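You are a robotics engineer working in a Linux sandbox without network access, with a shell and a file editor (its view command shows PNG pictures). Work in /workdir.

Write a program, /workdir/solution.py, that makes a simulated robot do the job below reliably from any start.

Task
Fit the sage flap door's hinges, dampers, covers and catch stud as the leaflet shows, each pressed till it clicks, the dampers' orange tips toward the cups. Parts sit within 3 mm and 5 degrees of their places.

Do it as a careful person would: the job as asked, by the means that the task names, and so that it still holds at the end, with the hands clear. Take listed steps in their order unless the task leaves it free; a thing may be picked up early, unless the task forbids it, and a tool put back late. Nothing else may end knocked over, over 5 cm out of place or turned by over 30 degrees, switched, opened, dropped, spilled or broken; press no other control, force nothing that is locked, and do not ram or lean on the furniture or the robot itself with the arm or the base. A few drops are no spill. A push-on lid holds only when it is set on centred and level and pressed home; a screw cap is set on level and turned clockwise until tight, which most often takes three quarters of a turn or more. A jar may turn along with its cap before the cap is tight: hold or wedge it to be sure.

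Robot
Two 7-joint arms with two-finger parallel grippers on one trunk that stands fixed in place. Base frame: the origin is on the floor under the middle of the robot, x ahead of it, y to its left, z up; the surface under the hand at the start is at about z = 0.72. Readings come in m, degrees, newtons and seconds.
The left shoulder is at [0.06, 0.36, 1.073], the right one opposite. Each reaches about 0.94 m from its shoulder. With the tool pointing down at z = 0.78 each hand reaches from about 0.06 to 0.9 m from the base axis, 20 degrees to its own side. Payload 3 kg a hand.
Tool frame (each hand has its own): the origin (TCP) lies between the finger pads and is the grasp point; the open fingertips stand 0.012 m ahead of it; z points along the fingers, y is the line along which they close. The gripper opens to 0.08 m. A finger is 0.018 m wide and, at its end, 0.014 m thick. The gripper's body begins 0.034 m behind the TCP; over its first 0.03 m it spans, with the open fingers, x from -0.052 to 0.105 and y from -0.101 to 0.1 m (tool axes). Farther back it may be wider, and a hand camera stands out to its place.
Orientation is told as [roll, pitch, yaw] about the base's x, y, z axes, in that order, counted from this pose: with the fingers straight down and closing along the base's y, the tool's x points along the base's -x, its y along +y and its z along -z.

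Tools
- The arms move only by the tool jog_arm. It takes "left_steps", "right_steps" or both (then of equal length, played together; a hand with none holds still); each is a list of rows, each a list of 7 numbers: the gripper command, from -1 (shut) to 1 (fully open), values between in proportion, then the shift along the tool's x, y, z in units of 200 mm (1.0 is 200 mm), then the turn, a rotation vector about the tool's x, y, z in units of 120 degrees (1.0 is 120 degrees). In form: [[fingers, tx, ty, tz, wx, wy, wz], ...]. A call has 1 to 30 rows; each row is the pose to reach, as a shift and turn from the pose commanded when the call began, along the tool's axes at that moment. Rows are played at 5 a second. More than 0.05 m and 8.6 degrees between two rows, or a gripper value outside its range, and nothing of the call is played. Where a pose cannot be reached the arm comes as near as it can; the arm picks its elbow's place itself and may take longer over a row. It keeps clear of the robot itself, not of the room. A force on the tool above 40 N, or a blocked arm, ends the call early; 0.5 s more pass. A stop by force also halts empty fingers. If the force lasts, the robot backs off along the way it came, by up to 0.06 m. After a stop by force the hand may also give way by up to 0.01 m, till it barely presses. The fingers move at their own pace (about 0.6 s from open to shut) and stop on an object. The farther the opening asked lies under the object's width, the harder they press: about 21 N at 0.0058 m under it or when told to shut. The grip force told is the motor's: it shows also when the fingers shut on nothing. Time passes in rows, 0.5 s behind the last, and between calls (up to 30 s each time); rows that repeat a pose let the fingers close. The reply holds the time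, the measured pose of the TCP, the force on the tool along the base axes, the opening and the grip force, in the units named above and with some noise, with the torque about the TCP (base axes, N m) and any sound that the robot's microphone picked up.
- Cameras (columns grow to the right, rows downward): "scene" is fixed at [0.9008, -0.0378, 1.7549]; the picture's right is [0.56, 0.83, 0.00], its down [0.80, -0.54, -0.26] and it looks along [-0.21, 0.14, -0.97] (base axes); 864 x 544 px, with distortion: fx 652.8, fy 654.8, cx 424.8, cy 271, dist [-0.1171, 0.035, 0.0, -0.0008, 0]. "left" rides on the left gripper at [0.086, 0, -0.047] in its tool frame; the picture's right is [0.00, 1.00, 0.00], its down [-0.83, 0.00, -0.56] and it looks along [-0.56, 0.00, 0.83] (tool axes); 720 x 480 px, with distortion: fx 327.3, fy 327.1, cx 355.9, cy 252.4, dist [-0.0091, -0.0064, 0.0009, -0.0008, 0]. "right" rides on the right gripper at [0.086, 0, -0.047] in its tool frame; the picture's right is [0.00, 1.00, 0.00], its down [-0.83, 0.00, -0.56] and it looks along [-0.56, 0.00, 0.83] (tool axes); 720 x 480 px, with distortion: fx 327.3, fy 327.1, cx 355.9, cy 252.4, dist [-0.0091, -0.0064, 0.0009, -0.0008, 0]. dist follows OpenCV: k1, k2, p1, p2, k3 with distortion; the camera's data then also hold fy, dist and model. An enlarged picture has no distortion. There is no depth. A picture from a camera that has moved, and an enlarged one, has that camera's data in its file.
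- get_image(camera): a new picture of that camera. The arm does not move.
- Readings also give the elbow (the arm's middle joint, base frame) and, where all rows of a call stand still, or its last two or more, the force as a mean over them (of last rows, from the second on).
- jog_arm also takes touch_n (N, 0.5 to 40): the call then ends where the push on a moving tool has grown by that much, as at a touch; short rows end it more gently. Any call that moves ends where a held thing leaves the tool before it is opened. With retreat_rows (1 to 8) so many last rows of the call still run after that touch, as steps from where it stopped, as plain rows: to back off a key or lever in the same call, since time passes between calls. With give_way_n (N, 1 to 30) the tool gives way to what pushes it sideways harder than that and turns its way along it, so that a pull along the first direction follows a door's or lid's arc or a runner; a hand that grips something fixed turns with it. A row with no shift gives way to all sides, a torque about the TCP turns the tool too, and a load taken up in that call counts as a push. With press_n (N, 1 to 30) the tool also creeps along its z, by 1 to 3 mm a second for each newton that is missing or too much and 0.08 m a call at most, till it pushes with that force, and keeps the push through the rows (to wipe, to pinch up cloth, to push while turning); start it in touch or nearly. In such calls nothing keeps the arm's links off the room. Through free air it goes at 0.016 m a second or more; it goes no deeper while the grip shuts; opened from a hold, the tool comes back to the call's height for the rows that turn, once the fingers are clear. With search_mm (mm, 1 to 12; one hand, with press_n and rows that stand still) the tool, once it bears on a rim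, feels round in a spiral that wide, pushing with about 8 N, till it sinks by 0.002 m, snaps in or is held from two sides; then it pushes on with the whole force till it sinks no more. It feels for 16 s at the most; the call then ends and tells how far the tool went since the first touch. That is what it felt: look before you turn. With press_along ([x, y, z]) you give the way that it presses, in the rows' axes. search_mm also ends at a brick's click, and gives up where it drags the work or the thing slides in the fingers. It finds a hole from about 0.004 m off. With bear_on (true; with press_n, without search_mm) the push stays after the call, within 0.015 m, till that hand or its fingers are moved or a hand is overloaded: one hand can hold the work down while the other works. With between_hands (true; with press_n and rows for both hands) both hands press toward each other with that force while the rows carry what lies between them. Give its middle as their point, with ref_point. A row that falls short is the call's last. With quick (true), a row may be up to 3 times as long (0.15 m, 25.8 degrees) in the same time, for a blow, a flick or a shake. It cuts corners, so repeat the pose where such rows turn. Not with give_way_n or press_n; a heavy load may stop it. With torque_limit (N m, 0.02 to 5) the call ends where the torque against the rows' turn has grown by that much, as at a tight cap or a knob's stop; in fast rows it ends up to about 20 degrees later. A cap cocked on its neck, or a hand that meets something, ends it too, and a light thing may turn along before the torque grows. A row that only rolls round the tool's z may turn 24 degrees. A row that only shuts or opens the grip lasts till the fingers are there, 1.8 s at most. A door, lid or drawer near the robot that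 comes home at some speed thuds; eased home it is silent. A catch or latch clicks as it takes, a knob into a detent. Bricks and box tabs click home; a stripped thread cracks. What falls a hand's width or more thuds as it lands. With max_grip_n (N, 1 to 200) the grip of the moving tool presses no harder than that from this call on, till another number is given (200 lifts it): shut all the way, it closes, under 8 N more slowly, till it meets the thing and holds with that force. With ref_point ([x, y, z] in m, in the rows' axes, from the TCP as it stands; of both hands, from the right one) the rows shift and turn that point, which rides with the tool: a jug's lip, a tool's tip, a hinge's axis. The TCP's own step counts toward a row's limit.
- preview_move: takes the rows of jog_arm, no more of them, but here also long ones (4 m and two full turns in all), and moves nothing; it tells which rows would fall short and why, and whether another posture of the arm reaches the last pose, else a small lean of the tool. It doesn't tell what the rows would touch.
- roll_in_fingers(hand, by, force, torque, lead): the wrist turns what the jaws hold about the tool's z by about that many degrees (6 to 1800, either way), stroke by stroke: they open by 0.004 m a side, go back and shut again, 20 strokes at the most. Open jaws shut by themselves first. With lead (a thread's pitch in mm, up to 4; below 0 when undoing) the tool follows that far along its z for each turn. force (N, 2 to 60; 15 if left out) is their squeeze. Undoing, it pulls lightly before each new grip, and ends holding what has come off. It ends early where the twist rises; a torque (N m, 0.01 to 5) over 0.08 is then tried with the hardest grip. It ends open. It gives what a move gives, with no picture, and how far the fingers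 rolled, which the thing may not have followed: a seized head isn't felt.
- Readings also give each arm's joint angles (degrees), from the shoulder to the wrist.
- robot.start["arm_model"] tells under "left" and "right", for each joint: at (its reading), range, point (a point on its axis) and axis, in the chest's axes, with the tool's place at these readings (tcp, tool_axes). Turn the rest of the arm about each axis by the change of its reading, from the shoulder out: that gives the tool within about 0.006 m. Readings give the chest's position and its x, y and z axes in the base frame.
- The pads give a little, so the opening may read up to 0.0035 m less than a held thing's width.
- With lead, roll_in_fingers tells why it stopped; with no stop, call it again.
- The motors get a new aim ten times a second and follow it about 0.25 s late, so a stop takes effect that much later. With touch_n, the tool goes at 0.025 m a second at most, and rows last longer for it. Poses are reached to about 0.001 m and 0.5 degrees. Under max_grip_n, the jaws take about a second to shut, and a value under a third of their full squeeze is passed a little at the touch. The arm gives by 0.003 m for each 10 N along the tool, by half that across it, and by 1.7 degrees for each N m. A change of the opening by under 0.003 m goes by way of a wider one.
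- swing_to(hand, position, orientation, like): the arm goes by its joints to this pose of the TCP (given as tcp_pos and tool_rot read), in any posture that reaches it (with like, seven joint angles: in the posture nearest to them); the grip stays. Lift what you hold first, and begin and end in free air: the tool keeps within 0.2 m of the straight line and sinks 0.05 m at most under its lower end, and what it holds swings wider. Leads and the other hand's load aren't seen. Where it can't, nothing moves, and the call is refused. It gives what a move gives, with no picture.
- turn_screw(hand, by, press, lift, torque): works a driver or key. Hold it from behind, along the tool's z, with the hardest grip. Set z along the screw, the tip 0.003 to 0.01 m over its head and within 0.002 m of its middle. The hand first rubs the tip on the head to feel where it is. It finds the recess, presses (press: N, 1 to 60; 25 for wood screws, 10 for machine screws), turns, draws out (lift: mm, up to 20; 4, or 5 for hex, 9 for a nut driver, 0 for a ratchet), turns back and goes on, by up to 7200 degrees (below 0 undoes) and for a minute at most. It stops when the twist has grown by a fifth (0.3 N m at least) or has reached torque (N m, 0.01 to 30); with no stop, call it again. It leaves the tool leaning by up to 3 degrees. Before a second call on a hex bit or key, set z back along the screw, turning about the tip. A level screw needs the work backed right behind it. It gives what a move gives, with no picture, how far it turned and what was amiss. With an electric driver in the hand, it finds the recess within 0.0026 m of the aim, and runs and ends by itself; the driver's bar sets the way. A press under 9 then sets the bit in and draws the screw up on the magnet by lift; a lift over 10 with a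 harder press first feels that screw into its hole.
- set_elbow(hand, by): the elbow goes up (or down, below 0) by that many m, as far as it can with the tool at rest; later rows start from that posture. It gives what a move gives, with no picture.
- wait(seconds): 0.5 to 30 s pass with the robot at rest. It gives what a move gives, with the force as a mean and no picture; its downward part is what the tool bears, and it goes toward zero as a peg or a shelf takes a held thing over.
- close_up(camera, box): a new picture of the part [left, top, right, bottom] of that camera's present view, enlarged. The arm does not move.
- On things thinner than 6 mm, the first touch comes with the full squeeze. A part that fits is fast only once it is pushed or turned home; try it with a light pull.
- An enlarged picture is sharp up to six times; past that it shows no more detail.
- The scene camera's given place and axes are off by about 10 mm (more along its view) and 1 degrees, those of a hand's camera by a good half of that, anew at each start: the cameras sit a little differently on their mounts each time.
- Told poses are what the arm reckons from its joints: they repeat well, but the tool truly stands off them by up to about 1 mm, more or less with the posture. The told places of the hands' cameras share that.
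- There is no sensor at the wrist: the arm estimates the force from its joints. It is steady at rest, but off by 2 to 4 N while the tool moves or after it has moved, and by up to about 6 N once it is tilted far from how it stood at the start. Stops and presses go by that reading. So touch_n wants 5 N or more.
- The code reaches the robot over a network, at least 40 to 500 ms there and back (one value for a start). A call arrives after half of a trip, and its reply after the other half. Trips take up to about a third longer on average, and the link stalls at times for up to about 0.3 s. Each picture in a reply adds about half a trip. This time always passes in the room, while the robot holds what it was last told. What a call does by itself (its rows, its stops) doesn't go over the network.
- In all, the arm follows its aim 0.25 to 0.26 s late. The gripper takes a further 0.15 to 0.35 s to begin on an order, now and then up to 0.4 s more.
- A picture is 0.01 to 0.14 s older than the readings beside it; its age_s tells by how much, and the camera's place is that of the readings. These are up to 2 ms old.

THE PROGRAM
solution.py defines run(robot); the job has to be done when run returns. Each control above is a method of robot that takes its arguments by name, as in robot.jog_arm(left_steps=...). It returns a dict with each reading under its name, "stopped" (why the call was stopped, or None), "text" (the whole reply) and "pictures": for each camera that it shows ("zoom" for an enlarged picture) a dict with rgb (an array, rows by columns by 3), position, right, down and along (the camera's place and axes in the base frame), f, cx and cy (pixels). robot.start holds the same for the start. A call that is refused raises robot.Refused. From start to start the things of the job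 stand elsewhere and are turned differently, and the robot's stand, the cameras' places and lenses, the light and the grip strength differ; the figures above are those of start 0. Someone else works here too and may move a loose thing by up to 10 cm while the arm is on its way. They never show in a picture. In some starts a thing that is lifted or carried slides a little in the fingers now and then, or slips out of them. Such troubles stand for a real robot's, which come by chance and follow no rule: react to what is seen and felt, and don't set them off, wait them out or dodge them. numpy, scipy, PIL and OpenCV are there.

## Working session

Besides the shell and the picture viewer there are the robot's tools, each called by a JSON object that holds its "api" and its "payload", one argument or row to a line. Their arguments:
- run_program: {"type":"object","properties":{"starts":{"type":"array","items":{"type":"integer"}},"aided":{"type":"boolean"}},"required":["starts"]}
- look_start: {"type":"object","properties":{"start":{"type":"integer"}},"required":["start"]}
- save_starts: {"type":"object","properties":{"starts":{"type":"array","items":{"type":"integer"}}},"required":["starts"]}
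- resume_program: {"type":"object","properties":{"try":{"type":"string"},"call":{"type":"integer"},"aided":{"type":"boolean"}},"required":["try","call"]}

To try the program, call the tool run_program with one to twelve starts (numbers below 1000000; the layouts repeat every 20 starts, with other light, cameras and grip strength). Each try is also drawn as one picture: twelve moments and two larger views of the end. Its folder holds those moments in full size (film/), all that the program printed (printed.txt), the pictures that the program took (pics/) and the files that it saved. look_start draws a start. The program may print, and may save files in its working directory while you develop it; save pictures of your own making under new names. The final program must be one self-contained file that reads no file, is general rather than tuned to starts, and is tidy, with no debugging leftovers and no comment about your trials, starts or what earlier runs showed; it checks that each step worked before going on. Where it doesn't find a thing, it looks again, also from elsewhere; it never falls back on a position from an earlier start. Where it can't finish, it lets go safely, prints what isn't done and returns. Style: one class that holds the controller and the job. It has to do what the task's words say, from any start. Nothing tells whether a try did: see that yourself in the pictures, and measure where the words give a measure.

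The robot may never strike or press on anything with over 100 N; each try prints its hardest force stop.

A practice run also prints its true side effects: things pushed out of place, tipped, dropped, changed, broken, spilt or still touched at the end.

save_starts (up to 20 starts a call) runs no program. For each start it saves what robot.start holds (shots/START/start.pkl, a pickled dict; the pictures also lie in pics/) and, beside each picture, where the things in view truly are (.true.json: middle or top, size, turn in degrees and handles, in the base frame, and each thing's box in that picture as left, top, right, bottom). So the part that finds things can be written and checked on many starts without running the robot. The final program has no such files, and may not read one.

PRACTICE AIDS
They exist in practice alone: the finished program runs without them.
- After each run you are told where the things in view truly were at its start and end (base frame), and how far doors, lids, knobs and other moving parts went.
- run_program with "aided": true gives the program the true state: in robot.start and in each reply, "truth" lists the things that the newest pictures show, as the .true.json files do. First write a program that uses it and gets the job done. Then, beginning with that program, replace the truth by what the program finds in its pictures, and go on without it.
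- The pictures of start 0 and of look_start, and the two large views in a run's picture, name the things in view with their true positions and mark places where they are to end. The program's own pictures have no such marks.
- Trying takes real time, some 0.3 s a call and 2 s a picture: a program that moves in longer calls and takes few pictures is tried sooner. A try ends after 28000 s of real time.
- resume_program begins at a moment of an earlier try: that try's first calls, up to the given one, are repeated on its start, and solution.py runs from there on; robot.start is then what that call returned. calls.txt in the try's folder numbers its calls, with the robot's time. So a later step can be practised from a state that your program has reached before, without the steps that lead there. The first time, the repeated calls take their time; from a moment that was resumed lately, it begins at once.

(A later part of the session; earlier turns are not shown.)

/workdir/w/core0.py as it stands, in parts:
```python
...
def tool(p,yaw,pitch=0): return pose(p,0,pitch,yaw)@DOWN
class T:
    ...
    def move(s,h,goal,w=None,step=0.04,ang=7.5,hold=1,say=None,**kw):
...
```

View /workdir/w/a.png

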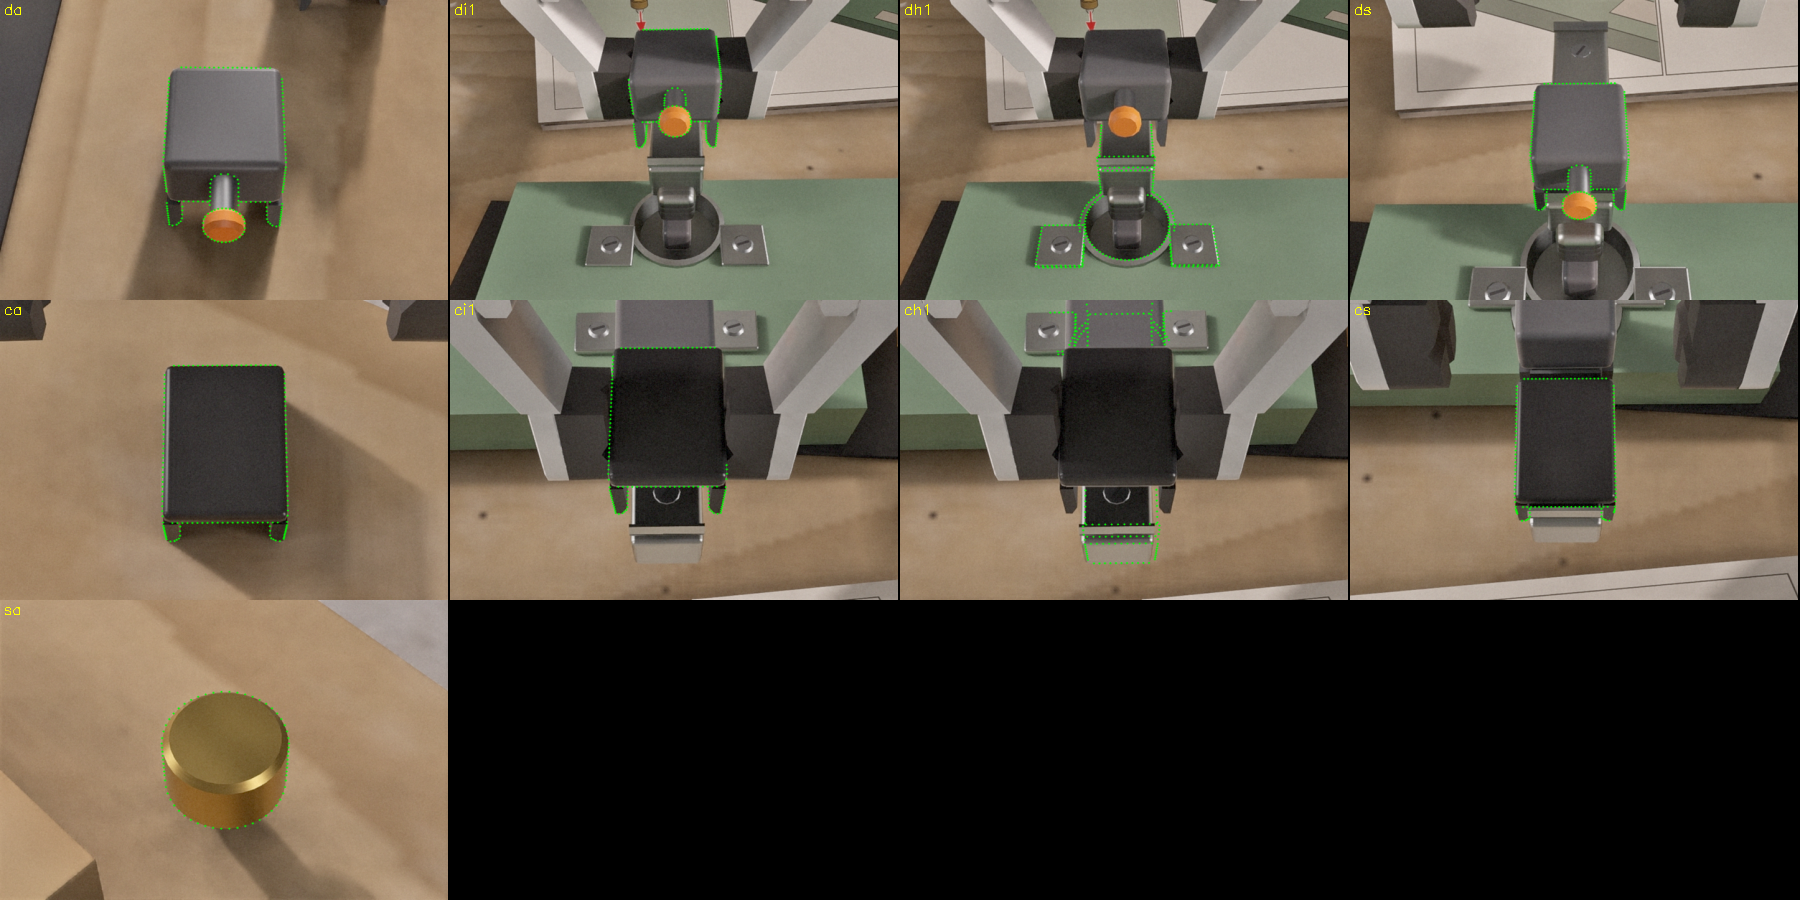

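```bash
cd /workdir && cat src/a_geom.py src/b_kit.py w/core0.py > solution.py; cat >> solution.py <<'EOF'
def run(robot):
    b=T(robot); out={}
    b.move('left',tool([0.25,0.72,1.05],45)); b.move('right',tool([0.25,-0.72,1.05],-45),hold=2)
    r=robot.get_image(camera='scene'); out['truth']=r['truth']; out['raw']=r['pictures']['scene']
    out['full']=robot.close_up(camera='scene',box=[0,0,864,544])['pictures']['zoom']
    out['tiles']=[robot.close_up(camera='scene',box=[i*288,j*181,i*288+288,j*181+182])['pictures']['zoom'] for i in range(3) for j in range(3)]
    out['parked']=[b.last[h+'_joint angles'] for h in('left','right')]
    pickle.dump(out,open('scene.pkl','wb'))
EOF
```

```text
(no output)
```

{"api": "run_program", "payload": {
  "starts": [1,2,3,4,5,6,7,8,9,10,11,0],
  "aided": true
}}

```text
start 1: the program ran to its end; ended at 14 s after 13 calls; force stops 0; side effects: none; picture: runs/010_start1/film.png
truly, at the start (base frame, m): sage flap door middle [0.51, -0.116, 0.731], turned -91.0 degrees; press-in hinge middle [0.411, 0.155, 0.746], turned -90.0 degrees; soft-close damper middle [0.293, -0.156, 0.731], turned -7.0 degrees; arm cover middle [0.331, -0.318, 0.727], turned -61.0 degrees; press-in hinge middle [0.541, 0.155, 0.746], turned -90.0 degrees; soft-close damper middle [0.306, 0.033, 0.731], turned 85.0 degrees; arm cover middle [0.373, 0.07, 0.729], turned 32.0 degrees; catch stud middle [0.25, 0.064, 0.73], turned 59.0 degrees; flap door leaflet middle [0.785, -0.034, 0.794], turned -88.0 degrees; surge cartridge middle [0.535, -0.495, 0.732], turned -90.0 degrees; yellow socket breaker middle [0.664, -0.505, 0.761], turned -90.0 degrees; black leakage switch middle [0.775, -0.44, 0.761], turned -90.0 degrees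; green light breaker middle [0.664, -0.555, 0.761], turned -90.0 degrees; surge protector base middle [0.775, -0.5, 0.749], turned -90.0 degrees; green earth bar middle [0.523, -0.58, 0.731], turned -90.0 degrees
truly, at the end (base frame, m): sage flap door middle [0.51, -0.116, 0.731], turned -91.0 degrees; press-in hinge middle [0.411, 0.155, 0.746], turned -90.0 degrees; soft-close damper middle [0.293, -0.156, 0.731], turned -7.0 degrees; arm cover middle [0.331, -0.318, 0.727], turned -61.0 degrees; press-in hinge middle [0.541, 0.155, 0.746], turned -90.0 degrees; soft-close damper middle [0.306, 0.033, 0.731], turned 85.0 degrees; arm cover middle [0.373, 0.07, 0.729], turned 32.0 degrees; catch stud middle [0.25, 0.064, 0.73], turned 59.0 degrees; blue neutral bar middle [0.523, -0.68, 0.731], turned -90.0 degrees; green earth bar middle [0.523, -0.58, 0.731], turned -90.0 degrees

start 2: the program ran to its end; ended at 12 s after 13 calls; force stops 0; side effects: none; picture: runs/010_start2/film.png
truly, at the start (base frame, m): sage flap door middle [0.702, -0.058, 0.731], turned -43.0 degrees; press-in hinge middle [0.383, -0.032, 0.733], turned 50.0 degrees; soft-close damper middle [0.678, -0.306, 0.731], turned 38.0 degrees; arm cover middle [0.553, -0.161, 0.727], turned -14.0 degrees; press-in hinge middle [0.52, 0.174, 0.746], turned -45.0 degrees; soft-close damper middle [0.753, -0.294, 0.731], turned -149.0 degrees; arm cover middle [0.48, -0.019, 0.729], turned 137.0 degrees; catch stud middle [0.54, -0.075, 0.73], turned -161.0 degrees; flap door leaflet middle [0.823, 0.238, 0.794], turned -41.0 degrees
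truly, at the end (base frame, m): sage flap door middle [0.702, -0.058, 0.731], turned -43.0 degrees; press-in hinge middle [0.383, -0.032, 0.733], turned 50.0 degrees; soft-close damper middle [0.678, -0.306, 0.731], turned 38.0 degrees; arm cover middle [0.553, -0.161, 0.727], turned -14.0 degrees; press-in hinge middle [0.52, 0.174, 0.746], turned -45.0 degrees; soft-close damper middle [0.753, -0.294, 0.731], turned -149.0 degrees; arm cover middle [0.48, -0.019, 0.729], turned 137.0 degrees; catch stud middle [0.54, -0.075, 0.73], turned -161.0 degrees

start 3: the program ran to its end; ended at 11 s after 13 calls; force stops 0; side effects: none; picture: runs/010_start3/film.png
truly, at the start (base frame, m): sage flap door middle [0.634, -0.02, 0.731], turned -37.0 degrees; press-in hinge middle [0.393, 0.117, 0.746], turned -45.0 degrees; soft-close damper middle [0.287, 0.048, 0.731], turned -165.0 degrees; arm cover middle [0.484, -0.123, 0.727], turned 47.0 degrees; press-in hinge middle [0.485, 0.209, 0.746], turned -45.0 degrees; soft-close damper middle [0.434, -0.076, 0.731], turned -2.0 degrees; arm cover middle [0.618, -0.243, 0.727], turned 67.0 degrees; catch stud middle [0.522, -0.159, 0.73], turned 15.0 degrees; flap door leaflet middle [0.867, 0.235, 0.794], turned -42.0 degrees
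truly, at the end (base frame, m): sage flap door middle [0.634, -0.02, 0.731], turned -37.0 degrees; press-in hinge middle [0.393, 0.117, 0.746], turned -45.0 degrees; soft-close damper middle [0.287, 0.048, 0.731], turned -165.0 degrees; arm cover middle [0.484, -0.123, 0.727], turned 47.0 degrees; press-in hinge middle [0.485, 0.209, 0.746], turned -45.0 degrees; soft-close damper middle [0.434, -0.076, 0.731], turned -2.0 degrees; arm cover middle [0.618, -0.243, 0.727], turned 67.0 degrees; catch stud middle [0.522, -0.159, 0.73], turned 15.0 degrees

start 4: the program ran to its end; ended at 10 s after 13 calls; force stops 0; side effects: none; picture: runs/010_start4/film.png
truly, at the start (base frame, m): sage flap door middle [0.621, 0.02, 0.731], turned -42.0 degrees; press-in hinge middle [0.313, 0.065, 0.738], turned 4.0 degrees; soft-close damper middle [0.457, -0.031, 0.731], turned 175.0 degrees; arm cover middle [0.419, -0.071, 0.727], turned -116.0 degrees; press-in hinge middle [0.45, 0.244, 0.746], turned -45.0 degrees; soft-close damper middle [0.541, -0.124, 0.731], turned 6.0 degrees; arm cover middle [0.585, -0.208, 0.727], turned -2.0 degrees; catch stud middle [0.473, -0.092, 0.73], turned 7.0 degrees; flap door leaflet middle [0.815, 0.252, 0.794], turned -48.0 degrees; surge cartridge middle [0.905, -0.219, 0.732], turned -45.0 degrees
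truly, at the end (base frame, m): sage flap door middle [0.621, 0.02, 0.731], turned -42.0 degrees; press-in hinge middle [0.313, 0.065, 0.738], turned 4.0 degrees; soft-close damper middle [0.457, -0.031, 0.731], turned 175.0 degrees; arm cover middle [0.419, -0.071, 0.727], turned -116.0 degrees; press-in hinge middle [0.45, 0.244, 0.746], turned -45.0 degrees; soft-close damper middle [0.541, -0.124, 0.731], turned 6.0 degrees; arm cover middle [0.585, -0.208, 0.727], turned -2.0 degrees; catch stud middle [0.473, -0.092, 0.73], turned 7.0 degrees

start 5: the program ran to its end; ended at 10 s after 13 calls; force stops 0; side effects: none; picture: runs/010_start5/film.png
truly, at the start (base frame, m): sage flap door middle [0.775, -0.061, 0.731], turned -53.0 degrees; press-in hinge middle [0.545, -0.078, 0.733], turned 48.0 degrees; soft-close damper middle [0.355, 0.059, 0.731], turned 71.0 degrees; arm cover middle [0.431, -0.006, 0.727], turned -149.0 degrees; press-in hinge middle [0.607, 0.162, 0.735], turned 5.0 degrees; soft-close damper middle [0.507, 0.003, 0.731], turned 150.0 degrees; arm cover middle [0.587, -0.181, 0.727], turned 44.0 degrees; catch stud middle [0.426, 0.237, 0.73], turned 158.0 degrees
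truly, at the end (base frame, m): sage flap door middle [0.775, -0.061, 0.731], turned -53.0 degrees; press-in hinge middle [0.545, -0.078, 0.733], turned 48.0 degrees; soft-close damper middle [0.355, 0.059, 0.731], turned 71.0 degrees; arm cover middle [0.431, -0.006, 0.727], turned -149.0 degrees; press-in hinge middle [0.607, 0.162, 0.735], turned 5.0 degrees; soft-close damper middle [0.507, 0.003, 0.731], turned 150.0 degrees; arm cover middle [0.587, -0.181, 0.727], turned 44.0 degrees; catch stud middle [0.426, 0.237, 0.73], turned 158.0 degrees

start 6: the program ran to its end; ended at 10 s after 13 calls; force stops 0; side effects: none; picture: runs/010_start6/film.png
truly, at the start (base frame, m): sage flap door middle [0.667, -0.066, 0.731], turned 146.0 degrees; press-in hinge middle [0.438, 0.2, 0.738], turned -122.0 degrees; soft-close damper middle [0.425, -0.079, 0.731], turned 93.0 degrees; arm cover middle [0.424, 0.02, 0.727], turned 174.0 degrees; press-in hinge middle [0.512, 0.29, 0.733], turned 70.0 degrees; soft-close damper middle [0.52, -0.182, 0.731], turned 25.0 degrees; arm cover middle [0.578, -0.23, 0.727], turned -29.0 degrees; catch stud middle [0.266, 0.037, 0.73], turned -80.0 degrees; flap door leaflet middle [0.877, 0.205, 0.794], turned -35.0 degrees
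truly, at the end (base frame, m): sage flap door middle [0.667, -0.066, 0.731], turned 146.0 degrees; press-in hinge middle [0.438, 0.2, 0.738], turned -122.0 degrees; soft-close damper middle [0.425, -0.079, 0.731], turned 93.0 degrees; arm cover middle [0.424, 0.02, 0.727], turned 174.0 degrees; press-in hinge middle [0.512, 0.29, 0.733], turned 70.0 degrees; soft-close damper middle [0.52, -0.182, 0.731], turned 25.0 degrees; arm cover middle [0.578, -0.23, 0.727], turned -29.0 degrees; catch stud middle [0.266, 0.037, 0.73], turned -80.0 degrees

start 7: the program ran to its end; ended at 12 s after 13 calls; force stops 0; side effects: none; picture: runs/010_start7/film.png
truly, at the start (base frame, m): sage flap door middle [0.695, 0.046, 0.731], turned -46.0 degrees; press-in hinge middle [0.464, 0.188, 0.746], turned -45.0 degrees; soft-close damper middle [0.434, 0.262, 0.731], turned -99.0 degrees; arm cover middle [0.568, -0.003, 0.727], turned 48.0 degrees; press-in hinge middle [0.556, 0.28, 0.746], turned -45.0 degrees; soft-close damper middle [0.591, -0.063, 0.731], turned -3.0 degrees; arm cover middle [0.686, -0.198, 0.727], turned -175.0 degrees; catch stud middle [0.522, 0.023, 0.73], turned -81.0 degrees
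truly, at the end (base frame, m): sage flap door middle [0.695, 0.046, 0.731], turned -46.0 degrees; press-in hinge middle [0.464, 0.188, 0.746], turned -45.0 degrees; soft-close damper middle [0.434, 0.262, 0.731], turned -99.0 degrees; arm cover middle [0.568, -0.003, 0.727], turned 48.0 degrees; press-in hinge middle [0.556, 0.28, 0.746], turned -45.0 degrees; soft-close damper middle [0.591, -0.063, 0.731], turned -3.0 degrees; arm cover middle [0.686, -0.198, 0.727], turned -175.0 degrees; catch stud middle [0.522, 0.023, 0.73], turned -81.0 degrees

start 8: the program ran to its end; ended at 13 s after 13 calls; force stops 0; side effects: none; picture: runs/010_start8/film.png
truly, at the start (base frame, m): sage flap door middle [0.646, 0.141, 0.731], turned -48.0 degrees; press-in hinge middle [0.393, 0.259, 0.746], turned -45.0 degrees; soft-close damper middle [0.455, 0.131, 0.731], turned 109.0 degrees; arm cover middle [0.391, 0.119, 0.727], turned -128.0 degrees; press-in hinge middle [0.485, 0.351, 0.746], turned -45.0 degrees; soft-close damper middle [0.29, 0.181, 0.731], turned -171.0 degrees; arm cover middle [0.497, 0.072, 0.727], turned -6.0 degrees; catch stud middle [0.576, 0.424, 0.73], turned -126.0 degrees
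truly, at the end (base frame, m): sage flap door middle [0.646, 0.141, 0.731], turned -48.0 degrees; press-in hinge middle [0.393, 0.259, 0.746], turned -45.0 degrees; soft-close damper middle [0.455, 0.131, 0.731], turned 109.0 degrees; arm cover middle [0.391, 0.119, 0.727], turned -128.0 degrees; press-in hinge middle [0.485, 0.351, 0.746], turned -45.0 degrees; soft-close damper middle [0.29, 0.181, 0.731], turned -171.0 degrees; arm cover middle [0.497, 0.072, 0.727], turned -6.0 degrees; catch stud middle [0.576, 0.424, 0.73], turned -126.0 degrees

start 9: the program ran to its end; ended at 9 s after 13 calls; force stops 0; side effects: none; picture: runs/010_start9/film.png
truly, at the start (base frame, m): sage flap door middle [0.536, -0.164, 0.731], turned -100.0 degrees; press-in hinge middle [0.461, 0.105, 0.746], turned -90.0 degrees; soft-close damper middle [0.352, 0.042, 0.731], turned 162.0 degrees; arm cover middle [0.352, -0.422, 0.727], turned 72.0 degrees; press-in hinge middle [0.572, 0.132, 0.738], turned -172.0 degrees; soft-close damper middle [0.341, -0.128, 0.731], turned -104.0 degrees; arm cover middle [0.356, -0.063, 0.727], turned -140.0 degrees; catch stud middle [0.374, -0.199, 0.73], turned -104.0 degrees; surge cartridge middle [0.585, -0.545, 0.732], turned -90.0 degrees; yellow socket breaker middle [0.714, -0.555, 0.761], turned -90.0 degrees; green earth bar middle [0.573, -0.63, 0.731], turned -90.0 degrees
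truly, at the end (base frame, m): sage flap door middle [0.536, -0.164, 0.731], turned -100.0 degrees; press-in hinge middle [0.461, 0.105, 0.746], turned -90.0 degrees; soft-close damper middle [0.352, 0.042, 0.731], turned 162.0 degrees; arm cover middle [0.352, -0.422, 0.727], turned 72.0 degrees; press-in hinge middle [0.572, 0.132, 0.738], turned -172.0 degrees; soft-close damper middle [0.341, -0.128, 0.731], turned -104.0 degrees; arm cover middle [0.356, -0.063, 0.727], turned -140.0 degrees; catch stud middle [0.374, -0.199, 0.73], turned -104.0 degrees

start 10: the program ran to its end; ended at 17 s after 13 calls; force stops 0; side effects: none; picture: runs/010_start10/film.png
truly, at the start (base frame, m): sage flap door middle [0.755, -0.095, 0.731], turned 134.0 degrees; press-in hinge middle [0.464, 0.046, 0.746], turned -45.0 degrees; soft-close damper middle [0.487, -0.04, 0.731], turned 107.0 degrees; arm cover middle [0.365, -0.041, 0.727], turned -38.0 degrees; press-in hinge middle [0.605, 0.115, 0.744], turned 5.0 degrees; soft-close damper middle [0.688, -0.24, 0.731], turned 114.0 degrees; arm cover middle [0.547, -0.157, 0.727], turned -108.0 degrees; catch stud middle [0.457, -0.13, 0.73], turned -160.0 degrees; flap door leaflet middle [0.922, 0.19, 0.794], turned -41.0 degrees
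truly, at the end (base frame, m): sage flap door middle [0.755, -0.095, 0.731], turned 134.0 degrees; press-in hinge middle [0.464, 0.046, 0.746], turned -45.0 degrees; soft-close damper middle [0.487, -0.04, 0.731], turned 107.0 degrees; arm cover middle [0.365, -0.041, 0.727], turned -38.0 degrees; press-in hinge middle [0.605, 0.115, 0.744], turned 5.0 degrees; soft-close damper middle [0.688, -0.24, 0.731], turned 114.0 degrees; arm cover middle [0.547, -0.157, 0.727], turned -108.0 degrees; catch stud middle [0.457, -0.13, 0.73], turned -160.0 degrees

start 11: the program ran to its end; ended at 14 s after 13 calls; force stops 0; side effects: none; picture: runs/010_start11/film.png
truly, at the start (base frame, m): sage flap door middle [0.764, -0.04, 0.731], turned -44.0 degrees; press-in hinge middle [0.499, 0.082, 0.746], turned -45.0 degrees; soft-close damper middle [0.507, -0.061, 0.731], turned -16.0 degrees; arm cover middle [0.625, -0.098, 0.729], turned 163.0 degrees; press-in hinge middle [0.591, 0.174, 0.746], turned -45.0 degrees; soft-close damper middle [0.541, -0.131, 0.731], turned 160.0 degrees; arm cover middle [0.723, -0.217, 0.727], turned 70.0 degrees; catch stud middle [0.398, 0.022, 0.73], turned 87.0 degrees; flap door leaflet middle [0.944, 0.2, 0.794], turned -49.0 degrees
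truly, at the end (base frame, m): sage flap door middle [0.764, -0.04, 0.731], turned -44.0 degrees; press-in hinge middle [0.499, 0.082, 0.746], turned -45.0 degrees; soft-close damper middle [0.507, -0.061, 0.731], turned -16.0 degrees; arm cover middle [0.625, -0.098, 0.729], turned 163.0 degrees; press-in hinge middle [0.591, 0.174, 0.746], turned -45.0 degrees; soft-close damper middle [0.541, -0.131, 0.731], turned 160.0 degrees; arm cover middle [0.723, -0.217, 0.727], turned 70.0 degrees; catch stud middle [0.398, 0.022, 0.73], turned 87.0 degrees

start 0: the program ran to its end; ended at 13 s after 13 calls; force stops 0; side effects: none; picture: runs/010_start0/film.png
truly, at the start (base frame, m): sage flap door middle [0.725, 0.0, 0.731], turned -41.0 degrees; press-in hinge middle [0.464, 0.117, 0.746], turned -45.0 degrees; soft-close damper middle [0.555, -0.079, 0.731], turned -133.0 degrees; arm cover middle [0.451, -0.039, 0.727], turned -19.0 degrees; press-in hinge middle [0.556, 0.209, 0.746], turned -45.0 degrees; soft-close damper middle [0.584, -0.149, 0.731], turned -127.0 degrees; arm cover middle [0.76, -0.252, 0.727], turned -15.0 degrees; catch stud middle [0.347, 0.055, 0.73], turned -108.0 degrees
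truly, at the end (base frame, m): sage flap door middle [0.725, 0.0, 0.731], turned -41.0 degrees; press-in hinge middle [0.464, 0.117, 0.746], turned -45.0 degrees; soft-close damper middle [0.555, -0.079, 0.731], turned -133.0 degrees; arm cover middle [0.451, -0.039, 0.727], turned -19.0 degrees; press-in hinge middle [0.556, 0.209, 0.746], turned -45.0 degrees; soft-close damper middle [0.584, -0.149, 0.731], turned -127.0 degrees; arm cover middle [0.76, -0.252, 0.727], turned -15.0 degrees; catch stud middle [0.347, 0.055, 0.73], turned -108.0 degrees
```

```bash
cd /workdir; ls; ls src w runs | head -100; wc -l src/*; cat src/a_geom.py
```

```text
pics
runs
shots
solution.py
src
start0
w
runs:
002_start0
003_start0
004_start0
005_start0
006_start0
007_start0
008_start0
009_start0
010_start0
010_start1
010_start10
010_start11
010_start2
010_start3
010_start4
010_start5
010_start6
010_start7
010_start8
010_start9

src:
a_geom.py
b_kit.py

w:
a.png
b.png
c.png
cal0.py
cal0_left.npy
cal0_right.npy
core0.py
dev.py
geo1.py
lib0.py
m0.png
m1.png
m2.png
m3.png
m4.png
mont.py
reach.py
  329 src/a_geom.py
   81 src/b_kit.py
  410 total
import itertools

import cv2
import numpy as np
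from scipy.spatial.transform import Rotation

MM = 0.001
UP = np.array([0.0, 0.0, 1.0])


# ---------------------------------------------------------------- poses (4 x 4 matrices)

def pose(position=(0, 0, 0), roll=0.0, pitch=0.0, yaw=0.0):
    matrix = np.eye(4)
    matrix[:3, :3] = Rotation.from_euler("xyz", [roll, pitch, yaw], degrees=True).as_matrix()
    matrix[:3, 3] = position
    return matrix


def twist(vector):
    """The pose given by a shift (m) and a rotation vector (rad)."""
    matrix = np.eye(4)
    matrix[:3, :3] = cv2.Rodrigues(np.asarray(vector[3:], float))[0]
    matrix[:3, 3] = vector[:3]
    return matrix


def untwist(matrix):
    return np.r_[matrix[:3, 3], Rotation.from_matrix(matrix[:3, :3]).as_rotvec()]


def inverse(matrix):
    result = np.eye(4)
    result[:3, :3] = matrix[:3, :3].T
    result[:3, 3] = -matrix[:3, :3].T @ matrix[:3, 3]
    return result


def apply(matrix, points):
    return np.asarray(points, float) @ matrix[:3, :3].T + matrix[:3, 3]


def shifted(matrix, by):
    return pose(by) @ matrix


def yaw_of(matrix):
    return np.degrees(np.arctan2(matrix[1, 0] - matrix[0, 1], matrix[0, 0] + matrix[1, 1]))


def gap(a, b):
    """Distance (m) and angle (degrees) between two poses."""
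    change = untwist(inverse(a) @ b)
    return np.linalg.norm(change[:3]), np.degrees(np.linalg.norm(change[3:]))


def unit(vectors):
    vectors = np.asarray(vectors, float)
    return vectors / np.maximum(np.linalg.norm(vectors, axis=-1, keepdims=True), 1e-12)


# ---------------------------------------------------------------- shapes

class Shape:
    """Convex pieces, given in mm, with sample points along the edges that a camera can see."""

    def __init__(self, spacing=1.5):
        self.spacing = spacing
        self.samples = np.zeros((0, 15))  # point, tangent, two face normals, fillet, crease, piece
        self.solids = []                  # (normals, offsets) of each piece
        self.corners = []                 # vertices of each piece

    def edge(self, start, end, first, second, fillet=0.0, crease=True):
        count = max(1, round(np.linalg.norm(end - start) / self.spacing))
        points = start + np.outer((np.arange(count) + 0.5) / count, end - start)
        rest = np.r_[unit(end - start), unit(first), unit(second),
                     fillet * MM, crease, len(self.solids)]
        self.samples = np.vstack([self.samples, np.c_[points * MM, np.tile(rest, (count, 1))]])

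    def solid(self, corners, normals):
        self.corners.append(corners * MM)
        self.solids.append((normals, (corners @ normals.T).max(0) * MM))
        return self

    def prism(self, section, span, axis=2, fillet=0.0, creases=True, edges=True):
        """A convex section, in the two other axes, drawn out along an axis."""
        along = np.eye(3)[axis]
        ring = np.insert(np.array(section, float), axis, 0, axis=1)
        faces = unit(np.cross(np.roll(ring, -1, 0) - ring, along))
        faces *= np.sign(faces[0] @ (ring[0] - ring.mean(0)))
        before = np.roll(faces, 1, 0)
        core = ring - fillet * (faces + before) / (1 + (faces * before).sum(1, keepdims=True))
        low, high = core + along * (min(span) + fillet), core + along * (max(span) - fillet)
        for k in range(len(ring) * edges):
            self.edge(low[k], high[k], before[k], faces[k], fillet, creases)
            self.edge(low[k - 1], low[k], before[k], -along, fillet, creases)
            self.edge(high[k - 1], high[k], before[k], along, fillet, creases)
        return self.solid(np.vstack([ring + along * end for end in span]),
                          np.vstack([faces, along, -along]))

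    def box(self, x, y, z, **options):
        return self.prism([(x[0], y[0]), (x[1], y[0]), (x[1], y[1]), (x[0], y[1])], z, **options)

    def lathe(self, origin, profile, axis=2, sides=24, creases=True):
        """A turned piece; profile holds (height, radius) pairs from the bottom to the top."""
        w, u, v = np.roll(np.eye(3), -axis, axis=0)

        def radial(k):
            return u * np.cos(2 * np.pi * k / sides) + v * np.sin(2 * np.pi * k / sides)

        def point(level, k):
            return np.asarray(origin) + w * profile[level][0] + radial(k) * profile[level][1]

        def normal(band, k):
            if band < 0 or band == len(profile) - 1:
                return -w if band < 0 else w
            rise, widening = np.subtract(profile[band + 1], profile[band])
            return unit(radial(k) * rise - w * widening)

        for level, k in itertools.product(range(len(profile)), range(sides)):
            self.edge(point(level, k), point(level, k + 1),
                      normal(level - 1, k + 0.5), normal(level, k + 0.5), crease=creases)
            if level + 1 < len(profile):
                self.edge(point(level, k), point(level + 1, k),
                          normal(level, k - 0.5), normal(level, k + 0.5), crease=False)
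        return self.solid(
            np.array([point(level, k) for level in range(len(profile)) for k in range(sides)]),
            np.array([w, -w] + [radial(k * sides / 12) for k in range(12)]))

    def hole(self, centre, radius, sides=24):
        """The rim of a hole in a level face."""
        angles = 2 * np.pi * np.arange(sides + 1) / sides
        rim = np.c_[np.cos(angles), np.sin(angles), 0 * angles] * radius
        for a, b in zip(rim, rim[1:]):
            self.edge(centre + a, centre + b, UP, -a - b)
        self.samples[self.samples[:, 14] == len(self.solids), 14] = -1
        return self

    def hides(self, points, eye, owners=-1):
        """Which points (own frame) lie behind one of the pieces, seen from eye."""
        rays = unit(eye - points)
        hidden = np.zeros(len(points), bool)
        for piece, (normals, offsets) in enumerate(self.solids):
            room = offsets - 0.15 * MM - points @ normals.T
            rate = rays @ normals.T
            rate[np.abs(rate) < 1e-9] = 1e-9
            enter = np.where(rate < 0, room / rate, 0).max(1)
            leave = np.where(rate > 0, room / rate, np.inf).min(1)
            hidden |= (np.maximum(enter, 0) < leave) & (owners != piece)
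        return hidden

    def outline(self, eye, samples=None):
        """Indices, points and tangents of the edge samples that face eye (own frame)."""
        point, tangent, first, second, (fillet, crease, piece) = (
            *np.split(self.samples[:, :12], 4, axis=1), self.samples[:, 12:].T)
        ray = unit(eye - point)
        a, b = (first * ray).sum(1), (second * ray).sum(1)
        rim = a * b <= 0
        bulge = np.where(rim[:, None], first * np.abs(b)[:, None] + second * np.abs(a)[:, None],
                         first + second)
        point = point + unit(bulge) * fillet[:, None]
        shown = np.flatnonzero(rim | ((a > 0) & (crease > 0)))
        if samples is not None:
            return samples, point[samples], tangent[samples]
        shown = shown[~self.hides(point[shown], eye, piece[shown])]
        return shown, point[shown], tangent[shown]


# ---------------------------------------------------------------- pictures

class View:
    """An undistorted picture with its camera's pose, and the edge strength in it."""

    def __init__(self, picture, correction=np.eye(4), cover=()):
        self.rgb, self.f = picture["rgb"], picture["f"]
        self.centre = np.array([picture["cx"], picture["cy"]])
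        self.size = np.array(self.rgb.shape[1::-1])
        axes = np.array([picture["right"], picture["down"], picture["along"]]).T
        self.told = np.eye(4)
        self.told[:3, :3] = Rotation.from_matrix(axes).as_matrix()
        self.told[:3, 3] = picture["position"]
        self.pose = self.told @ correction
        self.cover = list(cover)  # (shape, pose) of what may stand in the way
        self.gradients = {}

    def project(self, points):
        local = apply(inverse(self.pose), points)
        return self.centre + self.f * local[..., :2] / np.maximum(local[..., 2:], 1e-3)

    def scale(self, point):
        """Pixels to the metre at that point."""
        return self.f / max(apply(inverse(self.pose), point)[2], 1e-3)

    def inside(self, pixels, margin=3):
        return ((pixels > margin) & (pixels < self.size - 1 - margin)).all(-1)

    def ground(self, pixels, height):
        """Where the rays through these pixels meet a level plane."""
        flat = (np.asarray(pixels, float) - self.centre) / self.f
        rays = np.concatenate([flat, np.ones_like(flat[..., :1])], -1) @ self.pose[:3, :3].T
        return self.pose[:3, 3] + rays * (height - self.pose[2, 3]) / rays[..., 2:]

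    def gradient(self, blur):
        """Slopes of brightness and of two colour differences, and the light level around."""
        blur = max(1.0, 2 ** (round(2 * np.log2(blur)) / 2))
        if blur not in self.gradients:
            red, green, blue = cv2.split(self.rgb.astype(np.float32))
            grey = (red + green + blue) / 3
            planes = cv2.merge([grey, 1.3 * (red - blue), 2.0 * (green - (red + blue) / 2)])
            planes = cv2.GaussianBlur(planes, (0, 0), blur) * (2.5 * blur / 8)
            level = cv2.blur(grey, (2 * round(2 * blur) + 3,) * 2) + 14
            self.gradients[blur] = cv2.Sobel(planes, -1, 1, 0), cv2.Sobel(planes, -1, 0, 1), level
        return self.gradients[blur]

    def strength(self, pixels, normals, blur):
        """Edge strength across each normal, less that along it, at pixels (points by tries by 2),
        and the light level there."""
        where = np.ascontiguousarray(pixels, np.float32)
        gx, gy, level = (cv2.remap(g, where, None, cv2.INTER_LINEAR) for g in self.gradient(blur))
        nx, ny = (normals[:, k, None, None].astype(np.float32) for k in (0, 1))
        across, along = (np.sqrt(np.einsum("ijk,ijk->ij", g, g))
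                         for g in (gx * nx + gy * ny, gy * nx - gx * ny))
        return np.maximum(across - along, 0), np.maximum(level, 14)

    def edges(self, shape, at):
        """The shape's visible edge samples: indices, points (own frame), pixels and normals."""
        eye = self.pose[:3, 3]
        index, points, tangents = shape.outline(apply(inverse(at), eye))
        world = apply(at, points)
        pixels = self.project(world)
        run = self.project(apply(at, points + 1e-4 * tangents)) - pixels
        keep = self.inside(pixels)
        keep &= np.linalg.norm(run, axis=1) > 0.3e-4 * self.scale(at[:3, 3])
        for other, where in self.cover:
            back = inverse(where)
            keep &= ~other.hides(apply(back, world), apply(back, eye))
        normals = unit(run[:, ::-1] * [-1, 1])
        return index[keep], points[keep], pixels[keep], normals[keep]

    def match(self, shape, at, reach):
        """Pairs each visible edge sample with the likeliest picture edge within reach (m)."""
        index, points, pixels, normals = self.edges(shape, at)
        if not len(index):
            return index, points, pixels, normals, np.zeros(0)
        span = max(reach * self.scale(apply(at, points.mean(0))), 2.5)
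        offsets = np.linspace(-span, span, 25)
        value, level = self.strength(pixels[:, None] + offsets[:, None] * normals[:, None],
                                     normals, span / 6)
        value = value / level.mean(1, keepdims=True)
        before, here, after = value[:, :-2], value[:, 1:-1], value[:, 2:]
        worth = (here > before) * (here >= after) * here / (here + 0.15)
        best = (worth * np.exp(-1.5 * (offsets[1:-1] / span) ** 2)).argmax(1)
        before, here, after, worth = (v[np.arange(len(best)), best]
                                      for v in (before, here, after, worth))
        fine = np.clip(0.5 * (after - before) / np.maximum(2 * here - before - after, 1e-6), -1, 1)
        found = offsets[best + 1] + fine * (offsets[1] - offsets[0])
        return index, points, pixels + found[:, None] * normals, normals, worth

    def offsets(self, at, points, pixels, normals):
        """How far (m) the points lie off their picture edges, and the slopes of that by pose."""
        relative = inverse(self.pose) @ at
        planes = np.c_[normals, -(normals * (pixels - self.centre)).sum(1) / self.f]
        own = planes @ relative[:3, :3]
        return (planes * apply(relative, points)).sum(1), np.c_[own, np.cross(points, own)]


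def spread(x, y, z, roll, pitch, yaw):
    """How far a pose may be off, in mm and degrees along and about its own axes."""
    return np.r_[np.array([x, y, z]) * MM, np.radians([roll, pitch, yaw])]


def agreement(shape, at, views, within=0.5 * MM):
    """How well the shape's edges lie on edges of the pictures, from 0 to 1."""
    marks = []
    for view in views:
        _, points, pixels, normals, worth = view.match(shape, at, 2.5 * within)
        marks.append(worth * np.exp(-0.5 * (view.offsets(at, points, pixels, normals)[0]
                                            / within) ** 2))
    marks = np.concatenate(marks)
    return marks.sum() / max(len(marks), 25)


def fit(shape, start, views, free, reaches=(3, 2, 1.4, 1, 0.7), anchor=None):
    """Moves the shape till its edges lie on the pictures' edges; reaches are in mm."""
    at, anchor = start, start if anchor is None else anchor
    for reach in np.repeat(reaches, 2) * MM:
        matches = [(view, *view.match(shape, at, reach)[1:]) for view in views]
        for _ in range(3):
            normal, pull = np.diag(free ** -2.0), untwist(inverse(anchor) @ at) / free ** 2
            for view, points, pixels, normals, worth in matches:
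                off, slopes = view.offsets(at, points, pixels, normals)
                weight = worth ** 2 / (1 + (off / (0.35 * reach)) ** 2) / reach ** 2
                normal = normal + slopes.T @ (slopes * weight[:, None])
                pull = pull + slopes.T @ (weight * off)
            at = at @ twist(-np.linalg.solve(normal, pull))
    return at


def scan(shape, starts, view, shifts, step, keep=4):
    """The best poses among all starts moved by all shifts, which lie step (m) apart."""
    ranked = []
    for at in starts:
        _, _, pixels, normals = view.edges(shape, at)
        if len(pixels) < 15:
            continue
        thin = slice(None, None, 1 + len(pixels) // 140)
        moved = view.project(at[:3, 3] + shifts) - view.project(at[:3, 3])
        value, level = view.strength(pixels[thin, None] + moved, normals[thin],
                                     0.55 * step * view.scale(at[:3, 3]))
        score = (value / (value + 0.25 * level)).mean(0)
        for _ in range(2):
            best = score.argmax()
            ranked.append((score[best], shifted(at, shifts[best])))
            score = np.where(np.linalg.norm(shifts - shifts[best], axis=1) < 2.5 * step, 0, score)
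    chosen = []
    for _, at in sorted(ranked, key=lambda entry: -entry[0]):
        if all(np.any(np.greater(gap(at, other), (2 * step, 16))) for other in chosen):
            chosen.append(at)
            if len(chosen) == keep:
                break
    return chosen


def grid(radius, step, first=(1, 0, 0), second=(0, 1, 0)):
    """Shifts that fill a disc."""
    line = np.arange(-round(radius / step), round(radius / step) + 1) * step
    a, b = (v.ravel() for v in np.meshgrid(line, line))
    shifts = np.outer(a, first) + np.outer(b, second)
    return shifts[np.hypot(a, b) <= radius + step / 2]
```

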